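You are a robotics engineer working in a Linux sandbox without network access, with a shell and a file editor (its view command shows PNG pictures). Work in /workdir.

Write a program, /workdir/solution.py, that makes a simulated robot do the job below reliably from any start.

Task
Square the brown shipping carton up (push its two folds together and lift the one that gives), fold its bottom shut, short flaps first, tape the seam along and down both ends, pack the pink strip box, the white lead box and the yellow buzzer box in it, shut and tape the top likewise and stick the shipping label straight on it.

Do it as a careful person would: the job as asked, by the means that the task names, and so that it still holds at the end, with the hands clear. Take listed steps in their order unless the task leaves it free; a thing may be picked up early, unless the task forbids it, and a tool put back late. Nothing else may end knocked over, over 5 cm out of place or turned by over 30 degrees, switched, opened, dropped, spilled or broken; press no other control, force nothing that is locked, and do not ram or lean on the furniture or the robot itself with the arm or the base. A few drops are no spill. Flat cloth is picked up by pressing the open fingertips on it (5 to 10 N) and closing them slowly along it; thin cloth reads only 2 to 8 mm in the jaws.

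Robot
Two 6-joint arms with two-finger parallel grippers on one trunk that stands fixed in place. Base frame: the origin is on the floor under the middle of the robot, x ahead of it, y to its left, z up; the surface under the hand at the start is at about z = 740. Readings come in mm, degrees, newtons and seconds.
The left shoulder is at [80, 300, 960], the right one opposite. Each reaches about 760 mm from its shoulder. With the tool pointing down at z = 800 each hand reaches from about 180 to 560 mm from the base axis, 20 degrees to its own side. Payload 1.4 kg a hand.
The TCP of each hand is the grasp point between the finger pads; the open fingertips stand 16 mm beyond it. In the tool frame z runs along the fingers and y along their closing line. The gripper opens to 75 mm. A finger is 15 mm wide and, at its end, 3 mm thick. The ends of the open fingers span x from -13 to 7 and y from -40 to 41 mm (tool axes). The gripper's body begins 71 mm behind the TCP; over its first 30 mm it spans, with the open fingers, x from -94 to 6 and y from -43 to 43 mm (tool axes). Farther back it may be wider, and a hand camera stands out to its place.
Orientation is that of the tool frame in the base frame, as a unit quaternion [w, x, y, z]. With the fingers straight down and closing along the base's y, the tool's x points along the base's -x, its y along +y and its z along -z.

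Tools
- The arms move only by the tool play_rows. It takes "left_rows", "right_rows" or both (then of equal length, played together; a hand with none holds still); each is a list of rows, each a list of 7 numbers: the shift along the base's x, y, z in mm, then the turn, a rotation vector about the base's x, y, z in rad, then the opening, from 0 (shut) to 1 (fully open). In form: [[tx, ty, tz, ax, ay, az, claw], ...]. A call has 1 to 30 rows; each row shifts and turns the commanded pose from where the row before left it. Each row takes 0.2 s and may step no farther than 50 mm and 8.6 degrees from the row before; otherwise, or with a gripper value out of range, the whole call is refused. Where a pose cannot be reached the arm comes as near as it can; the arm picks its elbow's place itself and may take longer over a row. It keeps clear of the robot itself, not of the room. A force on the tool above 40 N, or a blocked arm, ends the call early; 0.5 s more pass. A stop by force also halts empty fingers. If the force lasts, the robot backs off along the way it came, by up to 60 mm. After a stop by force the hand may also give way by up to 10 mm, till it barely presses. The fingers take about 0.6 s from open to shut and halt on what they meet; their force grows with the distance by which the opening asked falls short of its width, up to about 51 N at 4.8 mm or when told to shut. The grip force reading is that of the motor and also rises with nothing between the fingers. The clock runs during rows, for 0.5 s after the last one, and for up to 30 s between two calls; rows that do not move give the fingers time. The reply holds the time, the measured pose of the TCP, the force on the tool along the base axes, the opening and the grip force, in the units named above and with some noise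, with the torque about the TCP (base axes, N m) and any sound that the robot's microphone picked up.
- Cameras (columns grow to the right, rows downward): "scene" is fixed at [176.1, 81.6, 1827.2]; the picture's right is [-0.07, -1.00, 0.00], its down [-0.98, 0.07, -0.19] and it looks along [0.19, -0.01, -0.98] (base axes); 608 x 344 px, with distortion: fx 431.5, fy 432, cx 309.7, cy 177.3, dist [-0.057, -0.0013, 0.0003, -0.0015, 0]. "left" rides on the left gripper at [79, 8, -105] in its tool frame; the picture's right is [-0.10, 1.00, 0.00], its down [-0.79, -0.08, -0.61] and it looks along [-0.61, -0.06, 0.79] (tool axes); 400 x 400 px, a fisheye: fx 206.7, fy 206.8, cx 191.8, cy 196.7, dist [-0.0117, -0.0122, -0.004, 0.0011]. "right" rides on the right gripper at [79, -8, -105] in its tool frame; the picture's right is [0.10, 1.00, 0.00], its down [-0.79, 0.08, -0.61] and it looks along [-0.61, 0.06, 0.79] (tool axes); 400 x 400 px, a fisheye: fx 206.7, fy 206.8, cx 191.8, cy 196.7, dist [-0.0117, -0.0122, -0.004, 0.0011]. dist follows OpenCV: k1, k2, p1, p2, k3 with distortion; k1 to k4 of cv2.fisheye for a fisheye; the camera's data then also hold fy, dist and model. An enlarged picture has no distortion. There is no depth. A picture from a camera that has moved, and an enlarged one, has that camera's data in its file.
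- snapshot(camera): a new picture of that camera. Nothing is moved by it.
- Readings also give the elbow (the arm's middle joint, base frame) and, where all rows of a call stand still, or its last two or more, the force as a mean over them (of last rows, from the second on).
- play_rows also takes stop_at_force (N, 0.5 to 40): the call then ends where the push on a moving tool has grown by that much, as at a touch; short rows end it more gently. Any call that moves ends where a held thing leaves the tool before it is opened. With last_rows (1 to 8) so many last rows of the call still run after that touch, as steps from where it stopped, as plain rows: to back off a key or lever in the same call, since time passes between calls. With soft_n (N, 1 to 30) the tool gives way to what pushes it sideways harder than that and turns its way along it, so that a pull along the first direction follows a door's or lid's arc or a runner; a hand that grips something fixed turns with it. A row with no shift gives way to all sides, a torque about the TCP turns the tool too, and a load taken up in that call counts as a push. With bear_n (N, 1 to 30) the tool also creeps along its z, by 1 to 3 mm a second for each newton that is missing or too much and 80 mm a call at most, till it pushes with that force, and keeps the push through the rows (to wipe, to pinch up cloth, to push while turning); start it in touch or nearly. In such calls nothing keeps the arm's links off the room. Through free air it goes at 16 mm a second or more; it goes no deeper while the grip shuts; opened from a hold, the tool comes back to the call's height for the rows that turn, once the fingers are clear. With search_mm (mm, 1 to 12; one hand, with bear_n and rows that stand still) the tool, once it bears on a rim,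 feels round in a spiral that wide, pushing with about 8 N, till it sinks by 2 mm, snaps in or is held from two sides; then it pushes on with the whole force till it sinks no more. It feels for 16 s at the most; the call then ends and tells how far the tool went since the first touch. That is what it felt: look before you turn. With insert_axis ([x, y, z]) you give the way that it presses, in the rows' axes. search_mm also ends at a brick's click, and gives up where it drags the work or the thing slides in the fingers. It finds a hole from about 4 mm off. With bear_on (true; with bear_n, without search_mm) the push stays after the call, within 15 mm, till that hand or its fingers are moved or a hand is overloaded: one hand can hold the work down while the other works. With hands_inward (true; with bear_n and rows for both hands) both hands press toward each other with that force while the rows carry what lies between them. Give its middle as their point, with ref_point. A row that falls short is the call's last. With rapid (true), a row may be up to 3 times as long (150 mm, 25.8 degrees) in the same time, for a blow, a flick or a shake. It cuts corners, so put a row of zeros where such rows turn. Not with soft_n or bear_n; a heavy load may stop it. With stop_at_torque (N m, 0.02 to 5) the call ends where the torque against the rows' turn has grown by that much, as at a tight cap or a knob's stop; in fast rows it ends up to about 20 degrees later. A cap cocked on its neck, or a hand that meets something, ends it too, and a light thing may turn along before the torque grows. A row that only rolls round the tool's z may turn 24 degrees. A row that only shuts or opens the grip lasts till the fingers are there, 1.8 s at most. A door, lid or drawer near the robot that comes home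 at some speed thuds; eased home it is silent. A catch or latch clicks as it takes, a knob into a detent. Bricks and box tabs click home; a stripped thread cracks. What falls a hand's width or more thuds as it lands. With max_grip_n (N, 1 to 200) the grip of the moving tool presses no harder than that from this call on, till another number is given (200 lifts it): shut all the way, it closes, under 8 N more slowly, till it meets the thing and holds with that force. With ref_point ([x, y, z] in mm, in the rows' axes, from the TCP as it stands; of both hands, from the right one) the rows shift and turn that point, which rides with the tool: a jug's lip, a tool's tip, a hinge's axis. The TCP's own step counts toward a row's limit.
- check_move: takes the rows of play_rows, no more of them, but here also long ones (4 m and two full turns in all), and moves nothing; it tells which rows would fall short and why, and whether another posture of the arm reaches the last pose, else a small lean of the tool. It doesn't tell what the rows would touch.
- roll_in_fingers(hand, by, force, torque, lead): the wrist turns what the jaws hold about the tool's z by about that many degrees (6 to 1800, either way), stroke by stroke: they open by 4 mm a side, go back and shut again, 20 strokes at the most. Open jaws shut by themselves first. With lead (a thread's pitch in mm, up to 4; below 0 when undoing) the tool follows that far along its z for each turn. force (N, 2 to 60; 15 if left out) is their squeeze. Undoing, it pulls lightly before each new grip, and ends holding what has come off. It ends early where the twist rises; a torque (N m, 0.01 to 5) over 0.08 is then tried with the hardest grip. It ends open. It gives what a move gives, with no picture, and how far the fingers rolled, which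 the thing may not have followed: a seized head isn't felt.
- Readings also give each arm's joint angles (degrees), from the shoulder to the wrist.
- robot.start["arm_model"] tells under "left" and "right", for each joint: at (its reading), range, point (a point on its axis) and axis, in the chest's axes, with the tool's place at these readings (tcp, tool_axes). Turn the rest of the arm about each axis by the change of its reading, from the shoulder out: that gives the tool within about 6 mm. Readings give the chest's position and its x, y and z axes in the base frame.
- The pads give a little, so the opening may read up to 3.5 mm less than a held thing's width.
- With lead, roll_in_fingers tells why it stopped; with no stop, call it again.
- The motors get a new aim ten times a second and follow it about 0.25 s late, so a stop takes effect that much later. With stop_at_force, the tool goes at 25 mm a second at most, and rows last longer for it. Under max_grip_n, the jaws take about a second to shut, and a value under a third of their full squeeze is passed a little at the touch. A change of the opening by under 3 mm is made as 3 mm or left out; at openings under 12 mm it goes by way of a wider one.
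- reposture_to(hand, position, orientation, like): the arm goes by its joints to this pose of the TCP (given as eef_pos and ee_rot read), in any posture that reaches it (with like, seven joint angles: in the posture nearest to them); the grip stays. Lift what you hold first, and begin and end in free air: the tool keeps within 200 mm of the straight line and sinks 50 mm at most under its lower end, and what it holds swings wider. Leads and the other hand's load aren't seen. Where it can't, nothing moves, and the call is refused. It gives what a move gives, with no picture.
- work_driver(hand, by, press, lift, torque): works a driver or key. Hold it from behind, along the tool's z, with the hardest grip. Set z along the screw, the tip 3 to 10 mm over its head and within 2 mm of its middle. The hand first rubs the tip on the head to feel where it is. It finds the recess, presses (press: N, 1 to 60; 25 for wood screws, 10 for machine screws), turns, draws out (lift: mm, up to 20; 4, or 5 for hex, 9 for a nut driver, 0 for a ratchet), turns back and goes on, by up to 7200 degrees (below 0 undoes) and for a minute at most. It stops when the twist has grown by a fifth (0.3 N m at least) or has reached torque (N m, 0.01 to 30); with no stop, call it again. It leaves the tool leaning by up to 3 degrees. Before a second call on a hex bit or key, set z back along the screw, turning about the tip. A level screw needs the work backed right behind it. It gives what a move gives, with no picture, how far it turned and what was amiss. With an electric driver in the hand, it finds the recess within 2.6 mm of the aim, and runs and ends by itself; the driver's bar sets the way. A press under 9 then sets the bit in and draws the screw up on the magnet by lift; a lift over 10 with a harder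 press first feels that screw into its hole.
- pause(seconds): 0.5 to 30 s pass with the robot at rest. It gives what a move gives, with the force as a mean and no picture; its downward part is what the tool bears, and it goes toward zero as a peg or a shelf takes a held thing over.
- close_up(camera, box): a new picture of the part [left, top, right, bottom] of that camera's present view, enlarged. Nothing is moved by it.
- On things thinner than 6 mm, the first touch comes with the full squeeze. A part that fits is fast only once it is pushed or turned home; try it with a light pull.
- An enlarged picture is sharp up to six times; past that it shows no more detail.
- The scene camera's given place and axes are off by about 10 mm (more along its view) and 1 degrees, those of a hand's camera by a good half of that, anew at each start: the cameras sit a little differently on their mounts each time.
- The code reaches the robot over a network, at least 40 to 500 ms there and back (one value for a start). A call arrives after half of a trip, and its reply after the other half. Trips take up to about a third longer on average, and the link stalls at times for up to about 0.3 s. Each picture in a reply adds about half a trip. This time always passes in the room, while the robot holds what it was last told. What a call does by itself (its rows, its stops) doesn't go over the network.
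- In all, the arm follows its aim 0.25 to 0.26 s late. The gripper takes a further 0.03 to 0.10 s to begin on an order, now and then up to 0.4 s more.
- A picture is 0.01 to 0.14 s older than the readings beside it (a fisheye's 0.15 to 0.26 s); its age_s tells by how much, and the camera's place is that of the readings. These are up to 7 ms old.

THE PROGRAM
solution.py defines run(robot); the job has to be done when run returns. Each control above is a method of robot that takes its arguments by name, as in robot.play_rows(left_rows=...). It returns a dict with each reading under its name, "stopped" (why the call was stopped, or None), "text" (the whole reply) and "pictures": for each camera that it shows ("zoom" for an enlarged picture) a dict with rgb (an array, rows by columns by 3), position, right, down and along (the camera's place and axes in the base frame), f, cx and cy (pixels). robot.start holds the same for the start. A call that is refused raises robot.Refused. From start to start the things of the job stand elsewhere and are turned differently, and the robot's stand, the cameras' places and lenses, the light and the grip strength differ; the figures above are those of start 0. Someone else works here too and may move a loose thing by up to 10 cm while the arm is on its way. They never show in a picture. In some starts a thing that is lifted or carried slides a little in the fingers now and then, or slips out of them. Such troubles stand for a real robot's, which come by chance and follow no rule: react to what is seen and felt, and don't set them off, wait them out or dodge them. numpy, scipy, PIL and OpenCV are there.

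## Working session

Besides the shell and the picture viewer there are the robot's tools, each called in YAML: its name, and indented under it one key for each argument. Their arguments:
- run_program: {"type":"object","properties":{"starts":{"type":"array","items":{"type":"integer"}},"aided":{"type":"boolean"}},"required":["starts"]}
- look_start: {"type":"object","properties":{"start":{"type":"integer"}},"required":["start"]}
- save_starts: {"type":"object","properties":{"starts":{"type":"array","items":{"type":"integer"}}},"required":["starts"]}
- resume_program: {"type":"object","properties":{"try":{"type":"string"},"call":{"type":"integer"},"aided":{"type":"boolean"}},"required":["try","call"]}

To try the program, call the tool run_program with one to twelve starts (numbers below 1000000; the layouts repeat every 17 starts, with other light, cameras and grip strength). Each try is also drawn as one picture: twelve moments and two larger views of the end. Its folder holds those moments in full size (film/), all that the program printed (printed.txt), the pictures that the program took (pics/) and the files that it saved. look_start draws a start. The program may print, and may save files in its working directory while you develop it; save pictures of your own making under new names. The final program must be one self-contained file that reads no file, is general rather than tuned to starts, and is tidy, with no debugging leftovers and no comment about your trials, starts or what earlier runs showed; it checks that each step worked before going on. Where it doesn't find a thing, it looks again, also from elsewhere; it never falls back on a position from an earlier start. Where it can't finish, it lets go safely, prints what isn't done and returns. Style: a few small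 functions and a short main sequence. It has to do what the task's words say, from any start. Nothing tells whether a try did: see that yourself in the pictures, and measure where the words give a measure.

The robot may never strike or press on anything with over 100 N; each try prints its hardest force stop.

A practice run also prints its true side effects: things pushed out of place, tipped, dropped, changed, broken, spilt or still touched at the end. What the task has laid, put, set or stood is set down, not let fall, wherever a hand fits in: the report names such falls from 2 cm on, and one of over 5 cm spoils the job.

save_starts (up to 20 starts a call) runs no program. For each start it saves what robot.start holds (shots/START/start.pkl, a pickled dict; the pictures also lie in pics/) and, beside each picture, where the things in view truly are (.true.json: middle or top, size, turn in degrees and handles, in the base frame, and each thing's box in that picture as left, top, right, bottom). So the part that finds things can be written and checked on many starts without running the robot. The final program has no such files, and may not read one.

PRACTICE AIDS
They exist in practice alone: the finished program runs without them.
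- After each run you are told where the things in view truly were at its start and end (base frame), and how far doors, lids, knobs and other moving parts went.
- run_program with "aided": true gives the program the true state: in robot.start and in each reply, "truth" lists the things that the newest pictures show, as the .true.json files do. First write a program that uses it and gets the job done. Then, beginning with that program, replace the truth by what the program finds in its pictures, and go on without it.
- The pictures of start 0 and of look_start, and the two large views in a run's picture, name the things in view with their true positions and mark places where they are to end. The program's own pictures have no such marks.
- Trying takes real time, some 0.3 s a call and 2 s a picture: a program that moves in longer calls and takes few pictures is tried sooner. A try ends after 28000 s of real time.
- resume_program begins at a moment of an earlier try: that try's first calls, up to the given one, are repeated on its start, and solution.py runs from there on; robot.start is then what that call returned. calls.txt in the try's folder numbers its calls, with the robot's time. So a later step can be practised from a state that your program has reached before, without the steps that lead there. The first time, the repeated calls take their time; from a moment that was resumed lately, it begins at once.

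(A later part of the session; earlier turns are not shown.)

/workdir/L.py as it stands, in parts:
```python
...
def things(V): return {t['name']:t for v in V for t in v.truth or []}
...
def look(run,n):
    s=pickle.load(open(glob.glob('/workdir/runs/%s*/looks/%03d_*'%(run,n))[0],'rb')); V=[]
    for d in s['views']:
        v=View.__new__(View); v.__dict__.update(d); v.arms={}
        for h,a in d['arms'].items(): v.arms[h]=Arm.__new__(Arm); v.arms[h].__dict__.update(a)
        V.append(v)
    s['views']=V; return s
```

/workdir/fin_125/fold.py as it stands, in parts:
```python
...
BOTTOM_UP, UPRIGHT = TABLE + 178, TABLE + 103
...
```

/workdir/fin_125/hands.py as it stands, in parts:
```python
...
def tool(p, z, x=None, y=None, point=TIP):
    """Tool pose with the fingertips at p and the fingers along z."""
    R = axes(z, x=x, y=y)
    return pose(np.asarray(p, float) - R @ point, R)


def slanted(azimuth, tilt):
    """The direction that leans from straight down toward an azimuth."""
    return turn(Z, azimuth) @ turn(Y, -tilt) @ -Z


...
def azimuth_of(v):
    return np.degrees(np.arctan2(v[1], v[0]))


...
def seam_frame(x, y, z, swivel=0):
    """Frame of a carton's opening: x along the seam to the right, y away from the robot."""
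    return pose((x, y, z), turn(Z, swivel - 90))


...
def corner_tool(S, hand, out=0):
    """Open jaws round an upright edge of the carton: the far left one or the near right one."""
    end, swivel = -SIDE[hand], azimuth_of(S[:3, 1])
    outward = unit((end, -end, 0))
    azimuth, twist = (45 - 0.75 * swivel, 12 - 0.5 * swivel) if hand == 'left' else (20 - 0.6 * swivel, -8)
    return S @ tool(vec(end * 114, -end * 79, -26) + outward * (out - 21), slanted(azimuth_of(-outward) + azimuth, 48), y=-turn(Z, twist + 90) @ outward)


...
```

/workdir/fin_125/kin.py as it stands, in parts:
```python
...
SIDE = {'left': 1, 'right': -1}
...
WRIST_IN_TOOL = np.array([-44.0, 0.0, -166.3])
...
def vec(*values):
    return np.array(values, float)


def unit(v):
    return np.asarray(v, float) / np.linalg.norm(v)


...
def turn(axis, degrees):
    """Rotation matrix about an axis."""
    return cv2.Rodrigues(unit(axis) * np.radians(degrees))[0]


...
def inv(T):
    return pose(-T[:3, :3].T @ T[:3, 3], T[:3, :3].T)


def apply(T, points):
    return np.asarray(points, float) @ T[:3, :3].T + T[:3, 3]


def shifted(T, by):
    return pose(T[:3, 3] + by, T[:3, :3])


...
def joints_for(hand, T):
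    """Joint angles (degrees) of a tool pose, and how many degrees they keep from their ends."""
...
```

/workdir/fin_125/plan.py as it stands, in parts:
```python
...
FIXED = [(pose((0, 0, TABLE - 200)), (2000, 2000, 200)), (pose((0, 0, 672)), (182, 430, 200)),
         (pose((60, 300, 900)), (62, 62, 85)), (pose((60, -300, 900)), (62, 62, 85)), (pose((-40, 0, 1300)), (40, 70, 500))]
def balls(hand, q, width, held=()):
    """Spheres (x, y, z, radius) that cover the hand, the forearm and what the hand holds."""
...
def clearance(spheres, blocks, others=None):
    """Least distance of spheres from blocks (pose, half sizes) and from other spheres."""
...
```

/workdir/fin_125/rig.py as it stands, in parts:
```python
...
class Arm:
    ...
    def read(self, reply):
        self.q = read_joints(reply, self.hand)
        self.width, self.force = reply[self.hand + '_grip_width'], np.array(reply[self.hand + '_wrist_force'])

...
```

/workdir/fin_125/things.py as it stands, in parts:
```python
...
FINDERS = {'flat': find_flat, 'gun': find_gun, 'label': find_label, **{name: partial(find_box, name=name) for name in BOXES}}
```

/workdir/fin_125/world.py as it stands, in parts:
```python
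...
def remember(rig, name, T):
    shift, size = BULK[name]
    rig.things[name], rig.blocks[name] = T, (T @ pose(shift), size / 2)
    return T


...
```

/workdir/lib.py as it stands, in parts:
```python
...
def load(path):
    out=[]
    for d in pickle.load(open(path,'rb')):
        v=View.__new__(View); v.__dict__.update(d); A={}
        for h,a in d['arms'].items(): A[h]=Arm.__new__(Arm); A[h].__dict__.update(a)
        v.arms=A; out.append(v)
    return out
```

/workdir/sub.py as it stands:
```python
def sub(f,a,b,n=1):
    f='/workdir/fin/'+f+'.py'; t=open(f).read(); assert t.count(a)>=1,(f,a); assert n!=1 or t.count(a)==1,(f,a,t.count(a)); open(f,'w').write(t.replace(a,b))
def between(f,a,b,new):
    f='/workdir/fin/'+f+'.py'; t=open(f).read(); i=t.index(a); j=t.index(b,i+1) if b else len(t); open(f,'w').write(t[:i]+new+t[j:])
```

```bash
cd /workdir; cat runs/125_start51/log.txt | cut -c1-250; cat fin/things.py
```

```text
== 0 survey call 0 t0
cal 7376 4935 1917 scene 311 rms 0.70 [167  58  40  26   9  11  67  39  69  76  45  78  78  69  48  77  25  49  15  89 100 124 101  54  46  39  60  64 108  43  26  17]
cal [-2.23 -1.09 -0.12 -2.95 -0.81  0.08  3.6   3.97  8.28 -0.04 -0.03 -0.22 -2.71 -0.68  0.29  2.59  0.41  0.48 -1.    1.37  0.54 -0.29  0.23  0.21  3.09 -9.61 -2.81  0.74  0.41 -2.65]
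    flat score 1.74
    ink -35.2
    gun score 1.94
    label score 2.55
CRASH call last):
  File "solution.py", line 2471, in run_dev
    DEV['step']='%02d_%s'%(k,step.__name__); log('== %d %s call %d t%.0f'%(k,step.__name__,DEV['n'],rig.reply['time'])); pickle.dump(pack_state(rig),open('ck%02d.pkl'%k,'wb')); attempt(rig,step)
                                                                                                                                                                                 ~~~~~~~^^^^^^^^^^
  File "solution.py", line 2333, in attempt
    return step(rig)
  File "solution.py", line 1363, in survey
    T = find(rig, views, None)
  File "solution.py", line 853, in find_box
    taken = np.any([(np.abs(apply(inv(T), grid)) < half + 12).all(-1) for other, (T, half) in rig.blocks.items() if other not in (name, 'carton')], 0)
                                                   ~~~~~^~~~
TypeError: can only concatenate tuple (not "int") to tuple

from see import *

BOXES = {'yellow': vec(80, 54, 34), 'pink': vec(115, 52, 36), 'white': vec(105, 55, 38)}
LABEL, LABEL_HEIGHT = vec(114, 76, 0), 75
FLAT = vec(374, 255, 10)
SOLID = {'grey': 1, 'pink': 1, 'lemon': 1, 'green': -1, 'card': -0.4}
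BOX_LABEL = {'grey': 1.5, 'lemon': -2, 'pink': -2, 'tape': -2, 'red': -2}
BOX_HUES = {'pink': {'rose': 5, 'lemon': -4, 'red': -5}, 'yellow': {'lemon': 4, 'rose': -4}, 'white': {'white': 1.2, 'rose': -5, 'lemon': -4, 'card': -1}}
CARD = {'card': 1, 'tape': 0.6, 'green': -1, 'grey': -0.5, 'pink': -0.2, 'yellow': -0.5, 'red': -0.5}
ROLL = {'red': 1, 'tape': 1, 'pink': 0.5, 'green': -1, 'grey': -0.6, 'card': -0.3}
RED = {'red': 1, 'pink': 0.3, 'tape': -1, 'green': -1, 'grey': -0.6, 'card': -1, 'yellow': -1}
PAPER = {'white': 2, 'grey': -1, 'green': -1, 'card': -1}
GUN_PARTS = np.array([[(36 + 35 * np.cos(a), 10.5 + 35 * np.sin(a), 24) for a in np.arange(32) * np.pi / 16], block(vec(126, 17.5, 26), (-86, -17, 0))])


def area(height, near, edge, reach=170, step=4.0):
    """A level grid round a pose, or over the whole table, which begins at x = edge."""
    if near is None:
        return lattice(pose((edge + 340, -70, TABLE + height)), (380, 720), step)
    return lattice(pose((*near[:2, 3], TABLE + height)), (reach, reach), step)


def find_table(views):
    """The x of the table's near edge and the y of its left edge."""
    grid = lattice(pose((450, 0, TABLE)), (450, 950), 5)
    green = cv2.morphologyEx((overhead(views, {'green': 1}, grid) > 0.5).astype(np.uint8), cv2.MORPH_OPEN, np.ones((7, 7)))
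    spots = grid[green > 0]
    return np.percentile(spots[np.abs(spots[:, 1]) < 300, 0], 0.5), np.percentile(spots[spots[:, 0] < 550, 1], 99.5)


def find_leaflet(marks):
    """The block behind the leaflet's printed face."""
    spots = marks[(marks[:, 2] > TABLE + 90) & (marks[:, 2] < TABLE + 290) & (marks[:, 0] > 480)]
    for most in (60, 25, 10, 5):
        plane = np.linalg.lstsq(np.c_[spots[:, 1:] - (0, TABLE), np.ones(len(spots))], spots[:, 0], rcond=None)[0]
        spots = spots[np.abs(np.c_[spots[:, 1:] - (0, TABLE), np.ones(len(spots))] @ plane - spots[:, 0]) < most]
    y = np.percentile(spots[:, 1], (1, 99)).mean()
    foot = pose((plane[2] + plane[0] * y, y, TABLE), turn(Z, -np.degrees(np.arctan(plane[0]))) @ turn(Y, np.degrees(np.arctan(plane[1]))))
    return foot @ pose((100, 0, 130)), vec(100, 235, 180)


def find_box(rig, views, near, name):
    size, grid = BOXES[name], area(BOXES[name][2], near, rig.edge)
    taken = np.any([(np.abs(apply(inv(T), grid)) < half + 12).all(-1) for other, (T, half) in rig.blocks.items() if other not in (name, 'carton')], 0)
    layers = [(overhead(views, SOLID, grid), oblong(size, 16), 85), (overhead(views, BOX_HUES[name], grid), oblong(size + 8), 75),
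              (overhead(views, BOX_LABEL, grid), oblong(size - 24), 60), (np.float32(-3 * taken), oblong((9, 9)), 4)]
    T, score = best_place(grid, layers, range(0, 180, 12))
    log('   ', name, 'score %.2f' % score)  #D
    if score > 2.9:
        return fit_outline(views, shifted(T, -size[2] / 2 * Z), [block(size)], SOLID)


def find_flat(rig, views, near):
    """The flat carton's middle, with x from its short panel to its printed one."""
    grid = area(FLAT[2], near, rig.edge - 60, 330)
    T, score = best_place(grid, [(overhead(views, CARD, grid), oblong(FLAT, 20), 250)], range(0, 180, 6))
    log('    flat score %.2f' % score)  #D
    if score > 0.8:
        T = fit_outline(views, shifted(T, -FLAT[2] / 2 * Z), tiles(FLAT, (7, 5, 1)), CARD)
        if near is not None:
            return slid(T, (0, 0, 180 * (T[:3, 0] @ near[:3, 0] < 0)))
        ink = 0
        for view in best_views(views, T[:3, 3], 10):
            strip = lattice(shifted(T, 7 * Z), (150, 28), 1.5)
            dark = cv2.morphologyEx(resample(view, view.rgb[..., 1], strip), cv2.MORPH_BLACKHAT, np.ones((9, 9)))
            seen = cv2.erode(resample(view, view.free * (colours(view)['card'] > 0.3), strip), np.ones((5, 5)))
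            ink += seen[:, -60:].mean() * seen[:, :60].mean() * ((dark * seen)[:, -60:].mean() - (dark * seen)[:, :60].mean())
        log('    ink %.1f' % ink)  #D
        return slid(T, (0, 0, 180 * (ink < 0)))


def find_gun(rig, views, near):
    grid = area(45, near, rig.edge - 60, 260)
    layers = [(overhead(views, ROLL, grid), oblong((96, 96), 18, (36, 8)), 130), (overhead(views, {'red': 1}, grid), oblong((120, 28), 0, (-90, -17)), 160)]
    T, score = best_place(grid, layers, range(0, 360, 8))
    log('    gun score %.2f' % score)  #D
    if score > 1.0:
        return fit_outline(views, shifted(T, -16 * Z), GUN_PARTS, RED)


def covered(views, weights, T, size):
    """How much of a level oblong shows these colours."""
    return overhead(views, weights, lattice(T, size[:2] / 2 - 6, 4)).mean()


def tape_contrast(view, F, half):
    """Along a face of the carton, how much more orange its middle is than its sides; nan where it is not seen."""
    colours(view)
    grid = lattice(F, (half, 48), 4)
    seen = resample(view, view.free, grid) * (units(view.T[:3, 3] - grid) @ F[:3, 2] > 0.15)
    logs = 100 * np.log(resample(view, cv2.GaussianBlur(view.rgb.astype(np.float32), (0, 0), 1), grid) + 2)
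    hue = logs[..., 0] - logs[..., 2]
    return np.where(seen.min(0) > 0.9, np.median(hue[9:16], 0) - np.median(np.r_[hue[:4], hue[-4:]], 0), np.nan)


def bare_lengths(views, S):
    """The millimetres without tape down the left end, along the seam and down the right end of the opening S."""
    faces = [(S @ pose((-114, 0, -20), turn(Y, -90)), 14), (S @ pose(3 * Z), 102), (S @ pose((114, 0, -20), turn(Y, 90)), 14)]
    lengths = []
    for F, half in faces:
        contrast = np.abs([tape_contrast(view, F, half) for view in views])
        near = np.isfinite(contrast[[view.camera != 'scene' for view in views]]).any(0)
        lengths.append(4 * (near & ~(contrast > 11).any(0)).sum())
    return lengths


def label_on(views, S):
    """The label's pose in the frame S of the carton's top, or None."""
    grid = lattice(pose(S[:3, 3] + 3 * Z), (190, 190), 3)
    top = (np.abs(apply(inv(S), grid)[..., :2]) < (125, 90)).all(-1)
    T, score = best_place(grid, [(overhead(views, {'white': 1}, grid) * top, oblong(LABEL, 12), 85)], range(0, 180, 3))
    log('    label on top %.2f' % score)  #D
    return inv(S) @ T if score > 0.3 else None


def find_label(rig, views, near):
    """The label's middle, with x from its free end into the feeder."""
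    grid = area(LABEL_HEIGHT, near, rig.edge)
    feeder = overhead(views, {'grey': 2, 'white': -2}, grid)
    T, score = best_place(grid, [(overhead(views, PAPER, grid), oblong(LABEL, 14), 85), (feeder, oblong((118, 118), 0, (25, 0)), 110)], range(0, 360, 8))
    log('    label score %.2f' % score)  #D
    if score > 1.5:
        return fit_outline(views, T, [block(LABEL)], PAPER, (10, 10, 6, 4))


FINDERS = {'flat': find_flat, 'gun': find_gun, 'label': find_label, **{name: partial(find_box, name=name) for name in BOXES}}
```

```bash
cd /workdir; python3 - <<'E'
from sub import *
sub('things',"(np.abs(apply(inv(T), grid)) < half + 12).all(-1)","(np.abs(apply(inv(T), grid)) - half < 12).all(-1)")
E
cat L.py; cat /tmp/a4.py | head -30; rm -rf runs/125_*
```

```text
import sys,pickle,glob,json,os,time,re,types
def log(*a): print(*a)
for _f in os.environ.get('MODS','kin cam plan rig mask cal see things carton hands').split():
    if os.path.exists('/workdir/fin/%s.py'%_f): exec(compile(re.sub(r'^from [a-z]+ import \*$','',open('/workdir/fin/%s.py'%_f).read(),flags=re.M),'/workdir/fin/%s.py'%_f,'exec'))
np.set_printoptions(precision=2,suppress=True,linewidth=200)
_l=open('/workdir/lib.py').read(); exec(_l[_l.index('def lastrun'):_l.index('HP=')]); exec(_l[_l.index('def load'):])
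def layout(n):
    T={}
    for f in glob.glob('/workdir/shots/%d/pics/*.true.json'%(n%17)):
        for t in json.load(open(f))['things']: T[t['name']]=t
    return T
def things(V): return {t['name']:t for v in V for t in v.truth or []}
def fake_rig(V):
    r=Rig.__new__(Rig); r.arms={h:copy.copy(a) for h,a in V[0].arms.items()}; r.scene_shift=np.eye(4); r.blocks={}
    r.robot=types.SimpleNamespace(start={'pictures':{'scene':{'position':next(v for v in V if v.camera=='scene').given[:3,3]}}}); return r
def calviews(d):
    V=load(d+'/cal.pkl'); Ts,P,errs,sh=pickle.load(open(d+'/fit.pkl','rb')); rig=fake_rig(V); rig.scene_shift=sh
    for v in V:
        for h,a in v.arms.items(): a.offset,a.mount=errs[h]
        rig.correct(v)
    G=pose(R=turn(Z,(errs['left'][0][0]+errs['right'][0][0])/2))
    return V,P,G
CAL=sorted(glob.glob('/workdir/runs/09[89]_*')+['/workdir/runs/097_start%d'%n for n in (1,5,8)],key=lambda d:int(d.split('start')[1]))
def look(run,n):
    s=pickle.load(open(glob.glob('/workdir/runs/%s*/looks/%03d_*'%(run,n))[0],'rb')); V=[]
    for d in s['views']:
        v=View.__new__(View); v.__dict__.update(d); v.arms={}
        for h,a in d['arms'].items(): v.arms[h]=Arm.__new__(Arm); v.arms[h].__dict__.update(a)
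        V.append(v)
    s['views']=V; return s
import os
os.environ['MODS']='kin cam plan rig mask cal see things carton hands track world handle fold job'
os.environ['OMP_NUM_THREADS']='1'
exec(open('/workdir/L.py').read())
np.set_printoptions(precision=1,suppress=True,linewidth=200)
def log(*a): pass
def rep(V,s):
    g=Carton(s['guess'][0],**s['guess'][1]); c,fit=track(V,g,s['loose']); T=s['true']
    return '%-3s fit %5.2f '%(''.join(v.camera[0] for v in V),fit)+('' if not T else '%-12s %4.1f %-14s'%((c.S-T[0])[:2,3],azimuth_of(c.S[:3,0])-azimuth_of(T[0][:3,0]),' '.join('%s%+.0f'%(k[0],c.angles[k]-T[1][k]) for k in s['loose'])))
for d in sorted(glob.glob('/workdir/runs/124_*'))[int(sys.argv[1])::2]:
    for f in sorted(glob.glob(d+'/looks/*_carton.pkl')):
        s=look(d.split('/')[-1],int(f.split('/')[-1][:3])); V=s['views']
        keepv=[v for v in V if v.camera=='scene' or np.linalg.norm(v.arms[v.camera].push)<9]
        if len(keepv)<len(V) and 'tape' in s['step']: print(d[-2:],f[-14:-11],s['step'][:8],rep(V,s),'|',rep(keepv,s),flush=True)
```

```bash
cd /workdir; cat > /tmp/a5.py <<'E'
import os
os.environ['MODS']='kin cam plan rig mask cal see things carton hands track world handle fold job'
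os.environ['OMP_NUM_THREADS']='1'
exec(open('/workdir/L.py').read())
np.set_printoptions(precision=1,suppress=True,linewidth=200)
def log(*a): pass
for d in sorted(glob.glob('/workdir/runs/124_*'))[int(sys.argv[1])::2]:
    s=look(d.split('/')[-1],1); V=s['views']; ck=pickle.load(open(d+'/ck01.pkl','rb'))['rig'] if os.path.exists(d+'/ck01.pkl') else None
    if not ck: continue
    rig=types.SimpleNamespace(edge=ck['edge'],wall=ck['wall'],blocks={k:ck['blocks'][k] for k in('wall','leaflet')},things={})
    T=things(V); out=[]
    for name,find in FINDERS.items():
        F=find(rig,V,None)
        if F is not None: remember(rig,name,F)
        t=[x for k,x in T.items() if k.startswith(name) and 'box' in k]
        if t: out.append('%s %s'%(name,None if F is None else F[:2,3]-apply(s['G'],t[0]['centre'])[:2]))
    print(d[-2:],list(rig.things),*out,flush=True)
E
(python3 /tmp/a5.py 0 & python3 /tmp/a5.py 1; wait); grep -n "label_on\|bare_lengths" fin/*.py | head
```

```text
35 ['yellow', 'pink', 'white'] yellow [ 1.  -1.5] pink [ 1.2 -0.1] white [-0.2 -0.5]
34 ['flat', 'yellow', 'pink'] yellow [ 0.3 -0.8] pink [-0.9 -1.8] white None
36 ['label', 'yellow'] yellow [-102.3  231.2] pink None white None
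37 ['flat', 'yellow', 'pink', 'white'] yellow [ 1.4 -3. ] pink [ 2.2 -3.1] white [ 327.5 -150.9]
39 ['yellow', 'pink'] yellow [ 1.  -0.8] pink [ 27.  206.3] white None
40 ['yellow', 'pink'] yellow [-202.9  181.2] pink [ 0.5 -2.2] white None
43 ['yellow', 'pink', 'white'] yellow [-1.3 -1.3] pink [-1.1 -4. ] white [-0.9 -1.6]
44 ['flat', 'yellow', 'pink'] yellow [ 0.3 -3.1] pink [ 1.2 -0.7] white None
45 ['yellow', 'white'] yellow [-309.8  138. ] pink None white [-119.6  -28.8]
46 ['yellow', 'pink'] yellow [-174.2  150.2] pink [ 1.4 -4. ] white None
48 ['label', 'yellow', 'pink'] yellow [ 3.2 -0.5] pink [-148.8  285.6] white None
49 ['label', 'pink'] yellow None pink [ 0.9 -1.2] white None
fin/job.py:102:    log('    bare', bare_lengths(views, S))  #D
fin/job.py:103:    check(max(bare_lengths(views, S)) < 14, 'the tape does not cover the seam and both its ends')
fin/job.py:271:    label = label_on(look_at_seam(rig), see_carton(rig))
fin/things.py:96:def bare_lengths(views, S):
fin/things.py:107:def label_on(views, S):
```

```bash
cd /workdir; grep -n "MISHAP\|FAILED\|CRASH\|DONE\|STOP\|ANCHOR\|UNREACH\|TIGHT\|bare\|label at\|packed\|site\|^==" runs/124_start43/log.txt | cut -c1-220 | head -70
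```

```text
1:== 0 survey call 0 t0
12:== 1 erect call 88 t105
29:site (-60, -40, 0) worth 9
35:STOP stopped in row 5 (right hand): the force on the tool passed its limit at 40 N (the readings are from after the stop); the commanded pose is now the measured one [] []
52:site (-60, -40, 0) worth 9
53:STOP  [('right', '9', '4.0')] []
58:ANCHOR right False [ 0.3 -1.2  0.8 -1.  -0.9 -0.4] time: 271.1
81:site (-30, 20, 0) worth 10
86:== 2 fold_bottom_short_flaps call 274 t335
101:== 3 fold_long_flaps call 355 t426
102:site (-20, 0, 0) worth 10
117:== 4 tape_seam call 407 t487
118:site (-10, -80, -4) worth 10
134:UNREACHABLE left [ 448.8 -155.8  949.7] (array([-36.3,  73.1,  13.8,  57.1, -51.8, -12.8]), np.float64(-5.897274626917183))
135:UNREACHABLE left [ 448.8 -155.8  943.5] (array([-36.3,  73.7,  13.8,  56.4, -51.8, -12.8]), np.float64(-4.502688288932523))
142:UNREACHABLE left [ 452.2 -152.8  951.8] (array([-35.9,  72.9,  13.8,  57.8, -52.1, -12.2]), np.float64(-7.549305067005465))
149:    bare [np.int64(0), np.int64(0), np.int64(0)]
150:== 5 turn_over call 527 t662
151:site (-40, 0, 0) worth 10
160:site (-20, 0, 0) worth 10
165:== 6 pack call 596 t750
177:    packed 0.98
190:    packed 0.86
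203:    packed 0.97
205:== 7 fold_top_short_flaps call 731 t897
211:== 8 fold_long_flaps call 751 t924
214:site (-30, -60, -10) worth 10
229:== 9 tape_seam call 819 t1002
230:site (-20, 20, 0) worth -5
231:STOP  [('right', '7', '12.0')] []
232:STOP  [('right', '1', '11.0')] []
233:STOP  [('right', '1', '12.0')] []
234:STOP  [('right', '1', '11.0')] []
236:MISHAP the carton is not as it should be call 828
237:ANCHOR right False [ 0.4  0.4 -0.7  0.4 -0.7  0.7] time: 1031.7
249:site (-20, 20, 0) worth -5
250:STOP  [('right', '9', '12.0')] []
251:STOP  [('right', '1', '13.0')] []
252:STOP  [('right', '1', '14.0')] []
253:STOP  [('right', '1', '14.0')] []
255:MISHAP the carton is not as it should be call 853
256:ANCHOR right False [ 0.2  0.3 -0.7  0.7 -0.4  0.2] time: 1065.7
268:site (-20, 20, 0) worth -5
269:STOP  [('right', '9', '12.0')] []
270:STOP  [('right', '1', '16.0')] []
271:STOP  [('right', '1', '16.0')] []
272:STOP  [('right', '1', '14.0')] []
274:MISHAP the carton is not as it should be call 878
275:ANCHOR right False [ 0.2  0.1 -0.8  0.7 -0.6  0.5] time: 1099.3
287:site (-20, 20, 0) worth -5
288:STOP  [('right', '9', '11.0')] []
289:STOP  [('right', '1', '16.0')] []
290:STOP  [('right', '1', '15.0')] []
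291:STOP  [('right', '1', '16.0')] []
293:MISHAP the carton is not as it should be call 903
294:ANCHOR right False [ 0.2  0.1 -0.4  0.4 -0.6  0.5] time: 1133.3
301:FAILED the carton is not as it should be call 912
```

```bash
cd /workdir; ls runs/124_start35/looks | head -5; head -12 runs/124_start35/log.txt | cut -c1-250; cat fin/see.py; diff fin/see.py fin_124/see.py
```

```text
001_yellow.pkl
002_yellow.pkl
003_pink.pkl
004_pink.pkl
005_carton.pkl
== 0 survey call 0 t0
cal 7385 10045 3340 scene 309 rms 0.63 [149  41  62  16   8  33  97 120 158 111  76  83  89 203  83 154  96 143  26 125 139 187  88  84 127 221  93 182 133 168  45]
cal [ -1.3   -1.06   0.29  -1.87   2.63  -3.2   -4.88  -0.96 -11.9    0.08   0.04   0.14   0.19  -1.02   0.5   -1.28  -1.34  -1.62   6.36   2.49  10.95   0.06   0.33  -0.23  14.56   1.67  -6.03  -0.62  -1.01   0.14]
    flat score 1.53
    ink -46.2
    gun score 2.00
    label score 2.53
    pink score 2.90
    white score 1.97
    yellow score 2.13
edge 290 wall 605 flat [422. -51.] -85 err [0.5 0.1] 0.2|gun [ 536. -468.] 0 err [0.1 1.2] 0.4|label [ 535. -286.] 4 err [-0.4  0.6] -0.5|pink [409. 225.] 110 err [-0.2 -0.1] -0.8|white [402. 389.] 71 err [ 0.6 -0.6] -0.8|yellow [524. 278.] 91 err [-
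== 1 erect call 88 t98
from mask import *

HUES = {'green': (-52, -33), 'card': (19, -35), 'grey': (-2, -8), 'pink': (36, -2), 'yellow': (14, -105), 'red': (90, -17), 'tape': (42, -75)}
CUBE_RIM = np.array([p for p in itertools.product((-1, -0.33, 0.33, 1), repeat=3) if (np.abs(p) == 1).sum() > 1])


def colours(view):
    """For each known colour, how likely each pixel shows it; the table's green sets the white balance."""
    if not hasattr(view, 'colours'):
        logs = 100 * np.log(cv2.GaussianBlur(view.rgb.astype(np.float32), (0, 0), 0.6) + 2)
        hue = logs[..., ::2] - logs[..., 1:2]
        green = hue[np.linalg.norm(hue - HUES['green'], axis=2) < 25]
        if len(green) > 2000:
            hue -= (np.median(green, 0) - HUES['green']).clip(-12, 12)
        like = np.array([np.exp(-((hue - np.float32(h)) ** 2).sum(2).clip(0, 9000) / 250) for h in HUES.values()])
        view.colours, view.free = dict(zip(HUES, like / like.sum(0))), open_part(view).astype(np.float32)
        view.colours['lemon'] = ((-hue[..., 1] - 1.3 * np.abs(hue[..., 0]) - 18) / 25).clip(0, 1)
        view.colours['rose'] = ((hue[..., 0] + 0.8 * (hue[..., 1] + 8).clip(None, 0) - 6) / 20).clip(0, 1)
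        view.colours['white'] = view.colours['grey'] * ((logs[..., 1] - (np.median(logs[..., 1][view.free > 0]) + 15)) / 20).clip(0, 1)
    return view.colours


def evidence(view, weights):
    """A picture that speaks for (above 0) or against a thing, from weights of colours."""
    return sum(w * colours(view)[name] for name, w in weights.items()) * view.free


def scale_at(view, points):
    """Pixels to a millimetre at these places."""
    return view.f[0] / np.linalg.norm(points - view.T[:3, 3], axis=-1)


def trust(view, points):
    return 0.25 if view.camera == 'scene' else np.minimum(1.0, scale_at(view, points) / 0.8) ** 3


def overhead(views, weights, grid):
    """The mean evidence of the views on a level grid; 0 where none of them sees it."""
    total, share = 0, 0.01
    for view in views:
        weight = trust(view, grid) * units(view.T[:3, 3] - grid)[..., 2].clip(0) ** 2
        total = total + weight * resample(view, evidence(view, weights), grid)
        share = share + weight * resample(view, view.free, grid)
    return (total / share).astype(np.float32)


def best_place(grid, layers, yaws):
    """The pose on a grid where patterns (functions of the thing's x and y) fit their pictures best, and the score."""
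    step, best = np.linalg.norm(grid[0, 1] - grid[0, 0]), (-np.inf, None)
    for yaw in yaws:
        score = 0
        for picture, pattern, reach in layers:
            spots = lattice(np.eye(4), [step * np.ceil(reach / step)] * 2, step) @ turn(Z, yaw)
            score = score + cv2.filter2D(picture, -1, pattern(spots[..., 0], spots[..., 1]).astype(np.float32), borderType=cv2.BORDER_CONSTANT)
        peak = np.unravel_index(score.argmax(), score.shape)
        best = max(best, (score[peak], pose(grid[peak], turn(Z, yaw))), key=lambda b: b[0])
    return best[1], best[0]


def oblong(size, rim=0.0, at=(0, 0)):
    """Pattern that takes the mean within an oblong, less the mean of a rim round it."""
    def pattern(x, y):
        out = np.maximum(np.abs(x - at[0]) - size[0] / 2, np.abs(y - at[1]) - size[1] / 2)
        inside, around = out < 0, (out >= 0) & (out < rim)
        return inside / inside.sum() - around / max(1, around.sum())
    return pattern


def block(size, at=(0, 0, 0)):
    """Points along the edges of a block."""
    return CUBE_RIM * size / 2 + at


def tiles(size, counts):
    """A block cut into smaller ones, whose edges stay nearly straight in a fisheye."""
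    return np.array([(CUBE / 2 + np.r_[k] + 0.5) * size / counts - size / 2 for k in np.ndindex(*counts)])


def silhouette(view, parts):
    """The window of the picture that holds these convex parts, and their mask in it."""
    px = view.project(parts)
    seen = np.isfinite(px).all(-1)
    if seen.sum() < 3:
        return np.s_[:0, :0], np.zeros((0, 0), np.uint8)
    size = view.rgb.shape[1::-1]
    low, high = px[seen].min(0).clip(0, size).astype(int), (px[seen].max(0) + 2).clip(0, size).astype(int)
    mask = np.zeros((high - low)[::-1], np.uint8)
    for part, ok in zip(px, seen) if mask.size else ():
        if ok.sum() > 2:
            cv2.fillConvexPoly(mask, cv2.convexHull(((part[ok] - low).clip(-2000, 2000) * 16).astype(np.int32)), 1, shift=4)
    return np.s_[low[1]:high[1], low[0]:high[0]], mask


def outline_score(views, weights, near):
    """A function that tells how much evidence (in square mm) the silhouette of convex parts covers."""
    proofs = [(view, evidence(view, weights) * np.float32(trust(view, near) / scale_at(view, near) ** 2)) for view in views]

    def score(parts):
        shapes = [silhouette(view, parts) for view, _ in proofs]
        return sum(float((proof[window] * mask).sum()) for (_, proof), (window, mask) in zip(proofs, shapes))
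    return score


def climb(score, steps, rounds=2):
    """The changes, from zero, at which a score is greatest."""
    x = np.zeros(len(steps))
    for k in range(rounds):
        simplex = np.vstack([x, x + np.eye(len(x)) * (-0.4) ** k])
        x = minimize(lambda x: -score(x * steps), x, method='Nelder-Mead', options={'initial_simplex': simplex, 'xatol': 0.03, 'fatol': np.inf, 'maxfev': 60 * len(x)}).x
    return x * steps


def slid(T, x):
    """A pose shifted by x[0], x[1] and turned by x[2] on the table."""
    return pose(T[:3, 3] + (x[0], x[1], 0), turn(Z, x[2]) @ T[:3, :3])


def best_views(views, point, count=6):
    def worth(view):
        colours(view)
        return trust(view, point) * resample(view, view.free, lattice(pose(point), (50, 50), 25)).mean() ** 2 * unit(view.T[:3, 3] - point)[2]
    return [view for view in sorted(views, key=worth, reverse=True)[:count] if worth(view) > 0]


def fit_outline(views, T, parts, weights, steps=(10, 10, 6)):
    """Slide and turn a thing of convex parts till its silhouette fits the pictures; a fourth step also frees its height."""
    def moved(x):
        return shifted(slid(T, x), x[3:].sum() * Z)
    score = outline_score(best_views(views, T[:3, 3]), weights, T[:3, 3])
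    return moved(climb(lambda x: score(apply(moved(x), parts)) - 3 * x[3:] @ x[3:], vec(*steps)))
17,18d16
<         view.colours['lemon'] = ((-hue[..., 1] - 1.3 * np.abs(hue[..., 0]) - 18) / 25).clip(0, 1)
<         view.colours['rose'] = ((hue[..., 0] + 0.8 * (hue[..., 1] + 8).clip(None, 0) - 6) / 20).clip(0, 1)
125,128c123,124
< def fit_outline(views, T, parts, weights, steps=(10, 10, 6)):
<     """Slide and turn a thing of convex parts till its silhouette fits the pictures; a fourth step also frees its height."""
<     def moved(x):
<         return shifted(slid(T, x), x[3:].sum() * Z)
---
> def fit_outline(views, T, parts, weights):
>     """Slide a thing of convex parts on the table till its silhouette fits the pictures."""
130c126
<     return moved(climb(lambda x: score(apply(moved(x), parts)) - 3 * x[3:] @ x[3:], vec(*steps)))
---
>     return slid(T, climb(lambda x: score(apply(slid(T, x), parts)), vec(10, 10, 6)))
```

```bash
cd /workdir; sed -n 211,236p runs/124_start43/log.txt | cut -c1-200; grep -n "^82[0-7] " runs/124_start43/trace.txt | cut -c1-200; cat > /tmp/a6.py <<'E'
import os
os.environ['MODS']='kin cam plan rig mask cal see things carton hands track world handle fold job'
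exec(open('/workdir/L.py').read())
np.set_printoptions(precision=0,suppress=True,linewidth=200)
s=pickle.load(open('runs/124_start43/ck09.pkl','rb')); S=s['carton'][0]; print(S[:3,3],azimuth_of(S[:3,1]),s['arms']['right']['offset'],s['rig']['edge'],s['rig']['blocks']['leaflet'][0][:3,3])
for out,up in((42,15),(16,0),(0,0)):
    T=shifted(corner_tool(S,'right',out),up*Z); q,f=joints_for('right',T); B=balls('right',q,56)
    c=[clearance(B[i:i+1],FIXED[1:]) for i in range(len(B))]; i=np.argmin(c)
    print(out,T[:3,3],q,'%.0f'%f,'clear %.0f'%c[i],i,B[i],'cam',apply(T,(79,-8,-105)),'wrist',apply(T,WRIST_IN_TOOL),'body',apply(T,(-94,0,-86)),apply(T,(-44,0,-130)))
E
python3 /tmp/a6.py
```

```text
== 8 fold_long_flaps call 751 t924
   #61 t931 slr [342.3  50.7 843. ] yaw -4.2 tip 0 w=92 n=-2 f=0 l=67 r=63 fit 0.37 | off [0.2 1.6] -1.2  tip 0
   flap t937 l at [429.6 151.  900.7] err [0.8 2.4 0.8] 0.4deg F [-4.6 -1.3  0. ] w 2.6
site (-30, -60, -10) worth 10
   #62 t945 slr [ 369.7 -116.8  843. ] yaw -11.7 tip 0 w=92 n=-2 f=0 l=67 r=63 fit 0.40 | off [-2.9  0.6] -1.7  tip 0
   #63 t955 slr [ 370.4 -117.3  843. ] yaw -12.4 tip 0 w=92 n=-2 f=0 l=67 r=63 fit 0.34 | off [-2.6  0.4] -2.1  tip 0
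   far t970 l at [416.8 -17.1 862.7] err [ 0.8  3.7 -0.7] 1.8deg F [ 1.3 -1.1  4.1] w 2.6
   #64 t979 slr [ 366.  -115.9  843. ] yaw -14.0 tip 0 w=92 n=2 f=68 l=89 r=89 fit 0.35 | off [-3.2  0.4] -1.4  tip 0
    near 15 6 [-25.1  10.5  58.7]
    near 19 4 [-25.6  14.7  57.5]
    near 21 5 [-26.6  15.9  55.6]
    near 21 6 [-27.   16.3  56. ]
    near 23 8 [-27.5  18.4  55.3]
    near 30 9 [-27.9  25.3  52. ]
    near 43 9 [-27.4  37.4  46. ]
    near 54 8 [-27.2  46.7  38. ]
   #65 t993 slr [ 366.  -116.6  843. ] yaw -13.9 tip 0 w=92 n=65 f=69 l=89 r=89 fit 0.27 | off [-3.4 -0.6] -1.8  tip 0
   #66 t1002 slr [ 363.1 -121.   843. ] yaw -13.2 tip 0 w=92 n=46 f=43 l=89 r=89 fit 0.28 | off [-2.   1.2] -1.2  tip 0
== 9 tape_seam call 819 t1002
site (-20, 20, 0) worth -5
STOP  [('right', '7', '12.0')] []
STOP  [('right', '1', '11.0')] []
STOP  [('right', '1', '12.0')] []
STOP  [('right', '1', '11.0')] []
   #67 t1015 slr [ 363.2 -123.6  843. ] yaw -14.0 tip 0 w=92 n=46 f=43 l=89 r=89 fit 0.00 | off [-1.9 -1.3] -2.1  tip 0
MISHAP the carton is not as it should be call 828
616:820 t1009.3 15 move<travel<reach | l q [-28.9  41.6  87.9  23.8 -42.   85.1] trail [-0.9  2.3 -2.4  4.2 -1.1 -1.8] F [ -0.9   1.1   0.9   9.  -13.    4. ] w 55.4 g 0 
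617:821 t1011.3 7 move<travel<reach | r q [-11.6 -20.3 159.2  28.3  42.3 -40.7] trail [-2.6 -1.9  4.6 -3.7  2.5  2.2] F [ 1.9 -1.5  0.2 -7.   0.   5. ] w 56.1 g 0 
618:822 t1012.2 1 settle<reach<slide_carton | l q [-29.3  42.6  86.6  25.  -42.8  83.5] trail [-1.1  2.4 -4.4  4.4  1.2 -1.1] F [ -6.5   2.2   0.8   9.  -16.    6. ] w 55.4 g 0 | r q [-11.7 -20.4 159.
619:823 t1013.0 1 settle<reach<slide_carton | l q [-29.4  42.8  86.5  25.1 -42.6  83.6] trail [-1.1  2.5 -4.6  4.3  1.5  0.7] F [-6.9  2.9  1.8  7.  -8.  18. ] w 55.4 g 0 | r q [-11.7 -20.4 159.2  28.
620:824 t1013.9 1 settle<reach<slide_carton | l q [-29.4  43.1  85.9  25.6 -42.3  84.2] trail [-1.1  2.2 -4.   3.8  1.6  0.4] F [ -6.6   3.1   0.9   8.  -10.   19. ] w 55.4 g 0 | r q [-11.7 -20.4 159.
621:826 t1015.1 0 glance<see_carton<reach 
[ 363. -121.  843.] -13.171014770309876 [ 2. -1.  0. -6.  1.  1.] 140.0 [632.  71. 799.]
42 [ 234. -236.  841.] [-12. -22. 163.  20.  45. -38.] 12 clear -38 18 [ 146. -333.  856.   22.] cam [ 146. -333.  856.] wrist [ 202. -330.  981.] body [ 266. -263.  961.] [ 216. -306.  957.]
16 [ 256. -223.  826.] [ -6. -13. 163.   5.  42. -30.] 12 clear -36 18 [ 168. -319.  841.   22.] cam [ 168. -319.  841.] wrist [ 224. -316.  966.] body [ 288. -250.  946.] [ 238. -293.  942.]
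0 [ 270. -214.  826.] [ -2. -10. 162.   1.  41. -26.] 13 clear -22 18 [ 182. -311.  841.   22.] cam [ 182. -311.  841.] wrist [ 238. -308.  966.] body [ 302. -241.  946.] [ 251. -284.  942.]
```

```bash
cd /workdir; cat > /tmp/a6.py <<'E'
import os
os.environ['MODS']='kin cam plan rig mask cal see things carton hands track world handle fold job'
exec(open('/workdir/L.py').read())
np.set_printoptions(precision=0,suppress=True,linewidth=200)
def ct(S, hand, out=0,swing=0,tilt=48):
    end, swivel = -SIDE[hand], azimuth_of(S[:3, 1])
    outward = unit((end, -end, 0))
    azimuth, twist = (45 - 0.75 * swivel, 12 - 0.5 * swivel) if hand == 'left' else (20 - 0.6 * swivel, -8)
    return S @ tool(vec(end * 114, -end * 79, -26) + outward * (out - 21), slanted(azimuth_of(-outward) + azimuth+swing, tilt), y=-turn(Z, twist + 90) @ outward)
def ez(hand,S,sw,tilt):
    o=[]
    for out,up in((42,15),(0,0)):
        T=shifted(ct(S,hand,out,sw,tilt),up*Z); q,f=joints_for(hand,T); B=balls(hand,q,56)
        o+=[min(f,(q[2]-34)/2),clearance(B,FIXED[1:])+6]
    return min(o[::2]),min(o[1::2])
for z in(UPRIGHT,BOTTOM_UP):
  for x,y,sw in[(363,-121,-13),(375,-115,-10),(385,-55,0),(405,-55,0),(405,-55,-10),(425,-75,-5),(390,-80,45),(360,-120,37),(360,-80,41),(360,-140,37),(440,-40,57),(410,-20,57),(375,0,0),(400,20,0),(350,20,-30),(350,20,30)]:
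    S=seam_frame(x,y,z,sw)
    print(z,(x,y,sw),'L %3.0f/%3.0f'%ez('left',S,0,48),' R',*['%d,%d: %3.0f/%3.0f |'%(s,t,*ez('right',S,s,t)) for s,t in((0,48),(12,48),(25,48),(0,35),(12,35),(25,35))])
E
python3 /tmp/a6.py; grep -h "^site\|^==" runs/124_start{34,35,36,37,39,40,44,45,46,48,49}/log.txt | awk '/^==/{s=$2" "$3;next}{print s,$0}' | sort | uniq -c | grep -i "long\|label\|turn_over" 
```

```text
843.0 (363, -121, -13) L  25/173  R 0,48:  12/-33 | 12,48:  21/-28 | 25,48:  31/-19 | 0,35:  18/-15 | 12,35:  24/ -3 | 25,35:  31/ 11 |
843.0 (375, -115, -10) L  25/173  R 0,48:  15/-30 | 12,48:  25/-17 | 25,48:  35/ -2 | 0,35:  21/ -0 | 12,35:  28/  4 | 25,35:  35/ 13 |
843.0 (385, -55, 0) L  28/179  R 0,48:  19/ 14 | 12,48:  29/ 29 | 25,48:  40/ 45 | 0,35:  28/ 17 | 12,35:  34/ 29 | 25,35:  42/ 43 |
843.0 (405, -55, 0) L  27/180  R 0,48:  23/ 34 | 12,48:  33/ 49 | 25,48:  40/ 65 | 0,35:  32/ 36 | 12,35:  39/ 48 | 25,35:  44/ 62 |
843.0 (405, -55, -10) L  22/176  R 0,48:  16/  0 | 12,48:  25/ 13 | 25,48:  36/ 28 | 0,35:  26/  6 | 12,35:  32/ 18 | 25,35:  40/ 32 |
843.0 (425, -75, -5) L  20/174  R 0,48:  25/ 37 | 12,48:  35/ 51 | 25,48:  40/ 66 | 0,35:  33/ 38 | 12,35:  40/ 50 | 25,35:  43/ 64 |
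843.0 (390, -80, 45) L  40/105  R 0,48:  28/160 | 12,48:  19/174 | 25,48:  12/183 | 0,35:  36/163 | 12,35:  31/174 | 25,35:  22/185 |
843.0 (360, -120, 37) L  42/ 93  R 0,48:  22/109 | 12,48:  15/123 | 25,48:  11/139 | 0,35:  33/115 | 12,35:  29/126 | 25,35:  25/139 |
843.0 (360, -80, 41) L  36/ 84  R 0,48:  30/120 | 12,48:  22/134 | 25,48:  16/151 | 0,35:  39/125 | 12,35:  34/136 | 25,35:  28/149 |
843.0 (360, -140, 37) L  44/ 93  R 0,48:  17/109 | 12,48:  11/123 | 25,48:   8/139 | 0,35:  29/115 | 12,35:  25/126 | 25,35:  23/139 |
843.0 (440, -40, 57) L  41/120  R 0,48:  26/184 | 12,48:  17/181 | 25,48:  -8/180 | 0,35:  25/183 | 12,35:  18/180 | 25,35:   6/178 |
843.0 (410, -20, 57) L  34/ 91  R 0,48:  32/186 | 12,48:  22/182 | 25,48:   5/179 | 0,35:  30/184 | 12,35:  24/181 | 25,35:  16/178 |
843.0 (375, 0, 0) L  18/179  R 0,48:  16/  4 | 12,48:  24/ 19 | 25,48:  35/ 35 | 0,35:  27/  8 | 12,35:  33/ 20 | 25,35:  40/ 34 |
843.0 (400, 20, 0) L  13/184  R 0,48:  22/ 29 | 12,48:  30/ 44 | 25,48:  41/ 60 | 0,35:  34/ 31 | 12,35:  39/ 43 | 25,35:  43/ 57 |
843.0 (350, 20, -30) L   7/180  R 0,48:   9/-44 | 12,48:  10/-36 | 25,48:  14/-23 | 0,35:  22/-11 | 12,35:  22/ -4 | 25,35:  25/  6 |
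843.0 (350, 20, 30) L  26/ 99  R 0,48:  33/ 79 | 12,48:  41/ 93 | 25,48:  40/110 | 0,35:  41/ 88 | 12,35:  45/ 99 | 25,35:  40/112 |
918.0 (363, -121, -13) L  21/176  R 0,48:  25/  9 | 12,48:  32/ 22 | 25,48:  27/ 35 | 0,35:  32/  9 | 12,35:  36/ 19 | 25,35:  30/ 31 |
918.0 (375, -115, -10) L  21/177  R 0,48:  28/ 30 | 12,48:  36/ 42 | 25,48:  27/ 56 | 0,35:  35/ 30 | 12,35:  37/ 41 | 25,35:  30/ 53 |
918.0 (385, -55, 0) L  27/186  R 0,48:  31/ 48 | 12,48:  39/ 59 | 25,48:  35/ 74 | 0,35:  40/ 74 | 12,35:  43/ 85 | 25,35:  35/ 97 |
918.0 (405, -55, 0) L  23/184  R 0,48:  34/ 60 | 12,48:  42/ 73 | 25,48:  35/ 89 | 0,35:  43/ 86 | 12,35:  43/ 95 | 25,35:  35/108 |
918.0 (405, -55, -10) L  17/179  R 0,48:  28/ 44 | 12,48:  36/ 53 | 25,48:  41/ 67 | 0,35:  39/ 60 | 12,35:  44/ 71 | 25,35:  40/ 83 |
918.0 (425, -75, -5) L  15/177  R 0,48:  36/ 62 | 12,48:  42/ 75 | 25,48:  34/ 91 | 0,35:  45/ 88 | 12,35:  43/ 97 | 25,35:  34/110 |
918.0 (390, -80, 45) L  46/126  R 0,48:  28/179 | 12,48:  13/189 | 25,48:  -2/185 | 0,35:  29/187 | 12,35:  18/192 | 25,35:   7/188 |
918.0 (360, -120, 37) L  45/116  R 0,48:  22/139 | 12,48:  12/153 | 25,48:  -0/158 | 0,35:  28/148 | 12,35:  19/156 | 25,35:  10/158 |
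918.0 (360, -80, 41) L  45/108  R 0,48:  30/146 | 12,48:  17/160 | 25,48:   4/168 | 0,35:  32/154 | 12,35:  22/163 | 25,35:  13/168 |
918.0 (360, -140, 37) L  43/116  R 0,48:  17/139 | 12,48:   8/153 | 25,48:  -3/158 | 0,35:  25/148 | 12,35:  16/156 | 25,35:   7/158 |
918.0 (440, -40, 57) L  45/147  R 0,48:  21/186 | 12,48:   2/182 | 25,48: -34/180 | 0,35:  19/185 | 12,35:   7/182 | 25,35: -12/178 |
918.0 (410, -20, 57) L  44/121  R 0,48:  27/189 | 12,48:  12/184 | 25,48: -10/180 | 0,35:  25/188 | 12,35:  15/184 | 25,35:   0/179 |
918.0 (375, 0, 0) L  18/189  R 0,48:  28/ 44 | 12,48:  35/ 54 | 25,48:  42/ 68 | 0,35:  39/ 64 | 12,35:  44/ 75 | 25,35:  42/ 88 |
918.0 (400, 20, 0) L  13/187  R 0,48:  33/ 57 | 12,48:  40/ 69 | 25,48:  42/ 85 | 0,35:  45/ 84 | 12,35:  43/ 93 | 25,35:  39/105 |
918.0 (350, 20, -30) L   7/182  R 0,48:  21/ 31 | 12,48:  22/ 38 | 25,48:  25/ 35 | 0,35:  34/ 39 | 12,35:  34/ 38 | 25,35:  36/ 36 |
918.0 (350, 20, 30) L  26/120  R 0,48:  43/113 | 12,48:  41/128 | 25,48:  30/131 | 0,35:  43/126 | 12,35:  40/129 | 25,35:  31/131 |
      8 11 stick_label site (0, 0, 0) worth 10
      1 11 stick_label site (10, 0, 0) worth 10
     12 3 fold_long_flaps site (0, 0, 0) worth 10
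      1 5 turn_over site (-10, 40, 0) worth 10
      1 5 turn_over site (-20, 0, 0) worth 10
      1 5 turn_over site (-20, 40, 0) worth 9
      1 5 turn_over site (-30, 20, 0) worth 10
      1 5 turn_over site (-40, 0, 0) worth 10
      1 5 turn_over site (-40, 20, 0) worth 10
      8 5 turn_over site (0, 0, 0) worth 10
      1 5 turn_over site (0, 0, 0) worth 7
      3 5 turn_over site (0, 0, 0) worth 9
      1 5 turn_over site (10, 0, 0) worth 10
      1 5 turn_over site (20, 60, 0) worth 8
      1 8 fold_long_flaps site (0, -20, -5) worth 10
      1 8 fold_long_flaps site (10, -20, -5) worth 10
      1 8 fold_long_flaps site (10, 0, -5) worth 10
      1 8 fold_long_flaps site (20, -20, -5) worth 10
      2 8 fold_long_flaps site (20, 0, -5) worth 10
      2 8 fold_long_flaps site (20, 0, 0) worth 10
```

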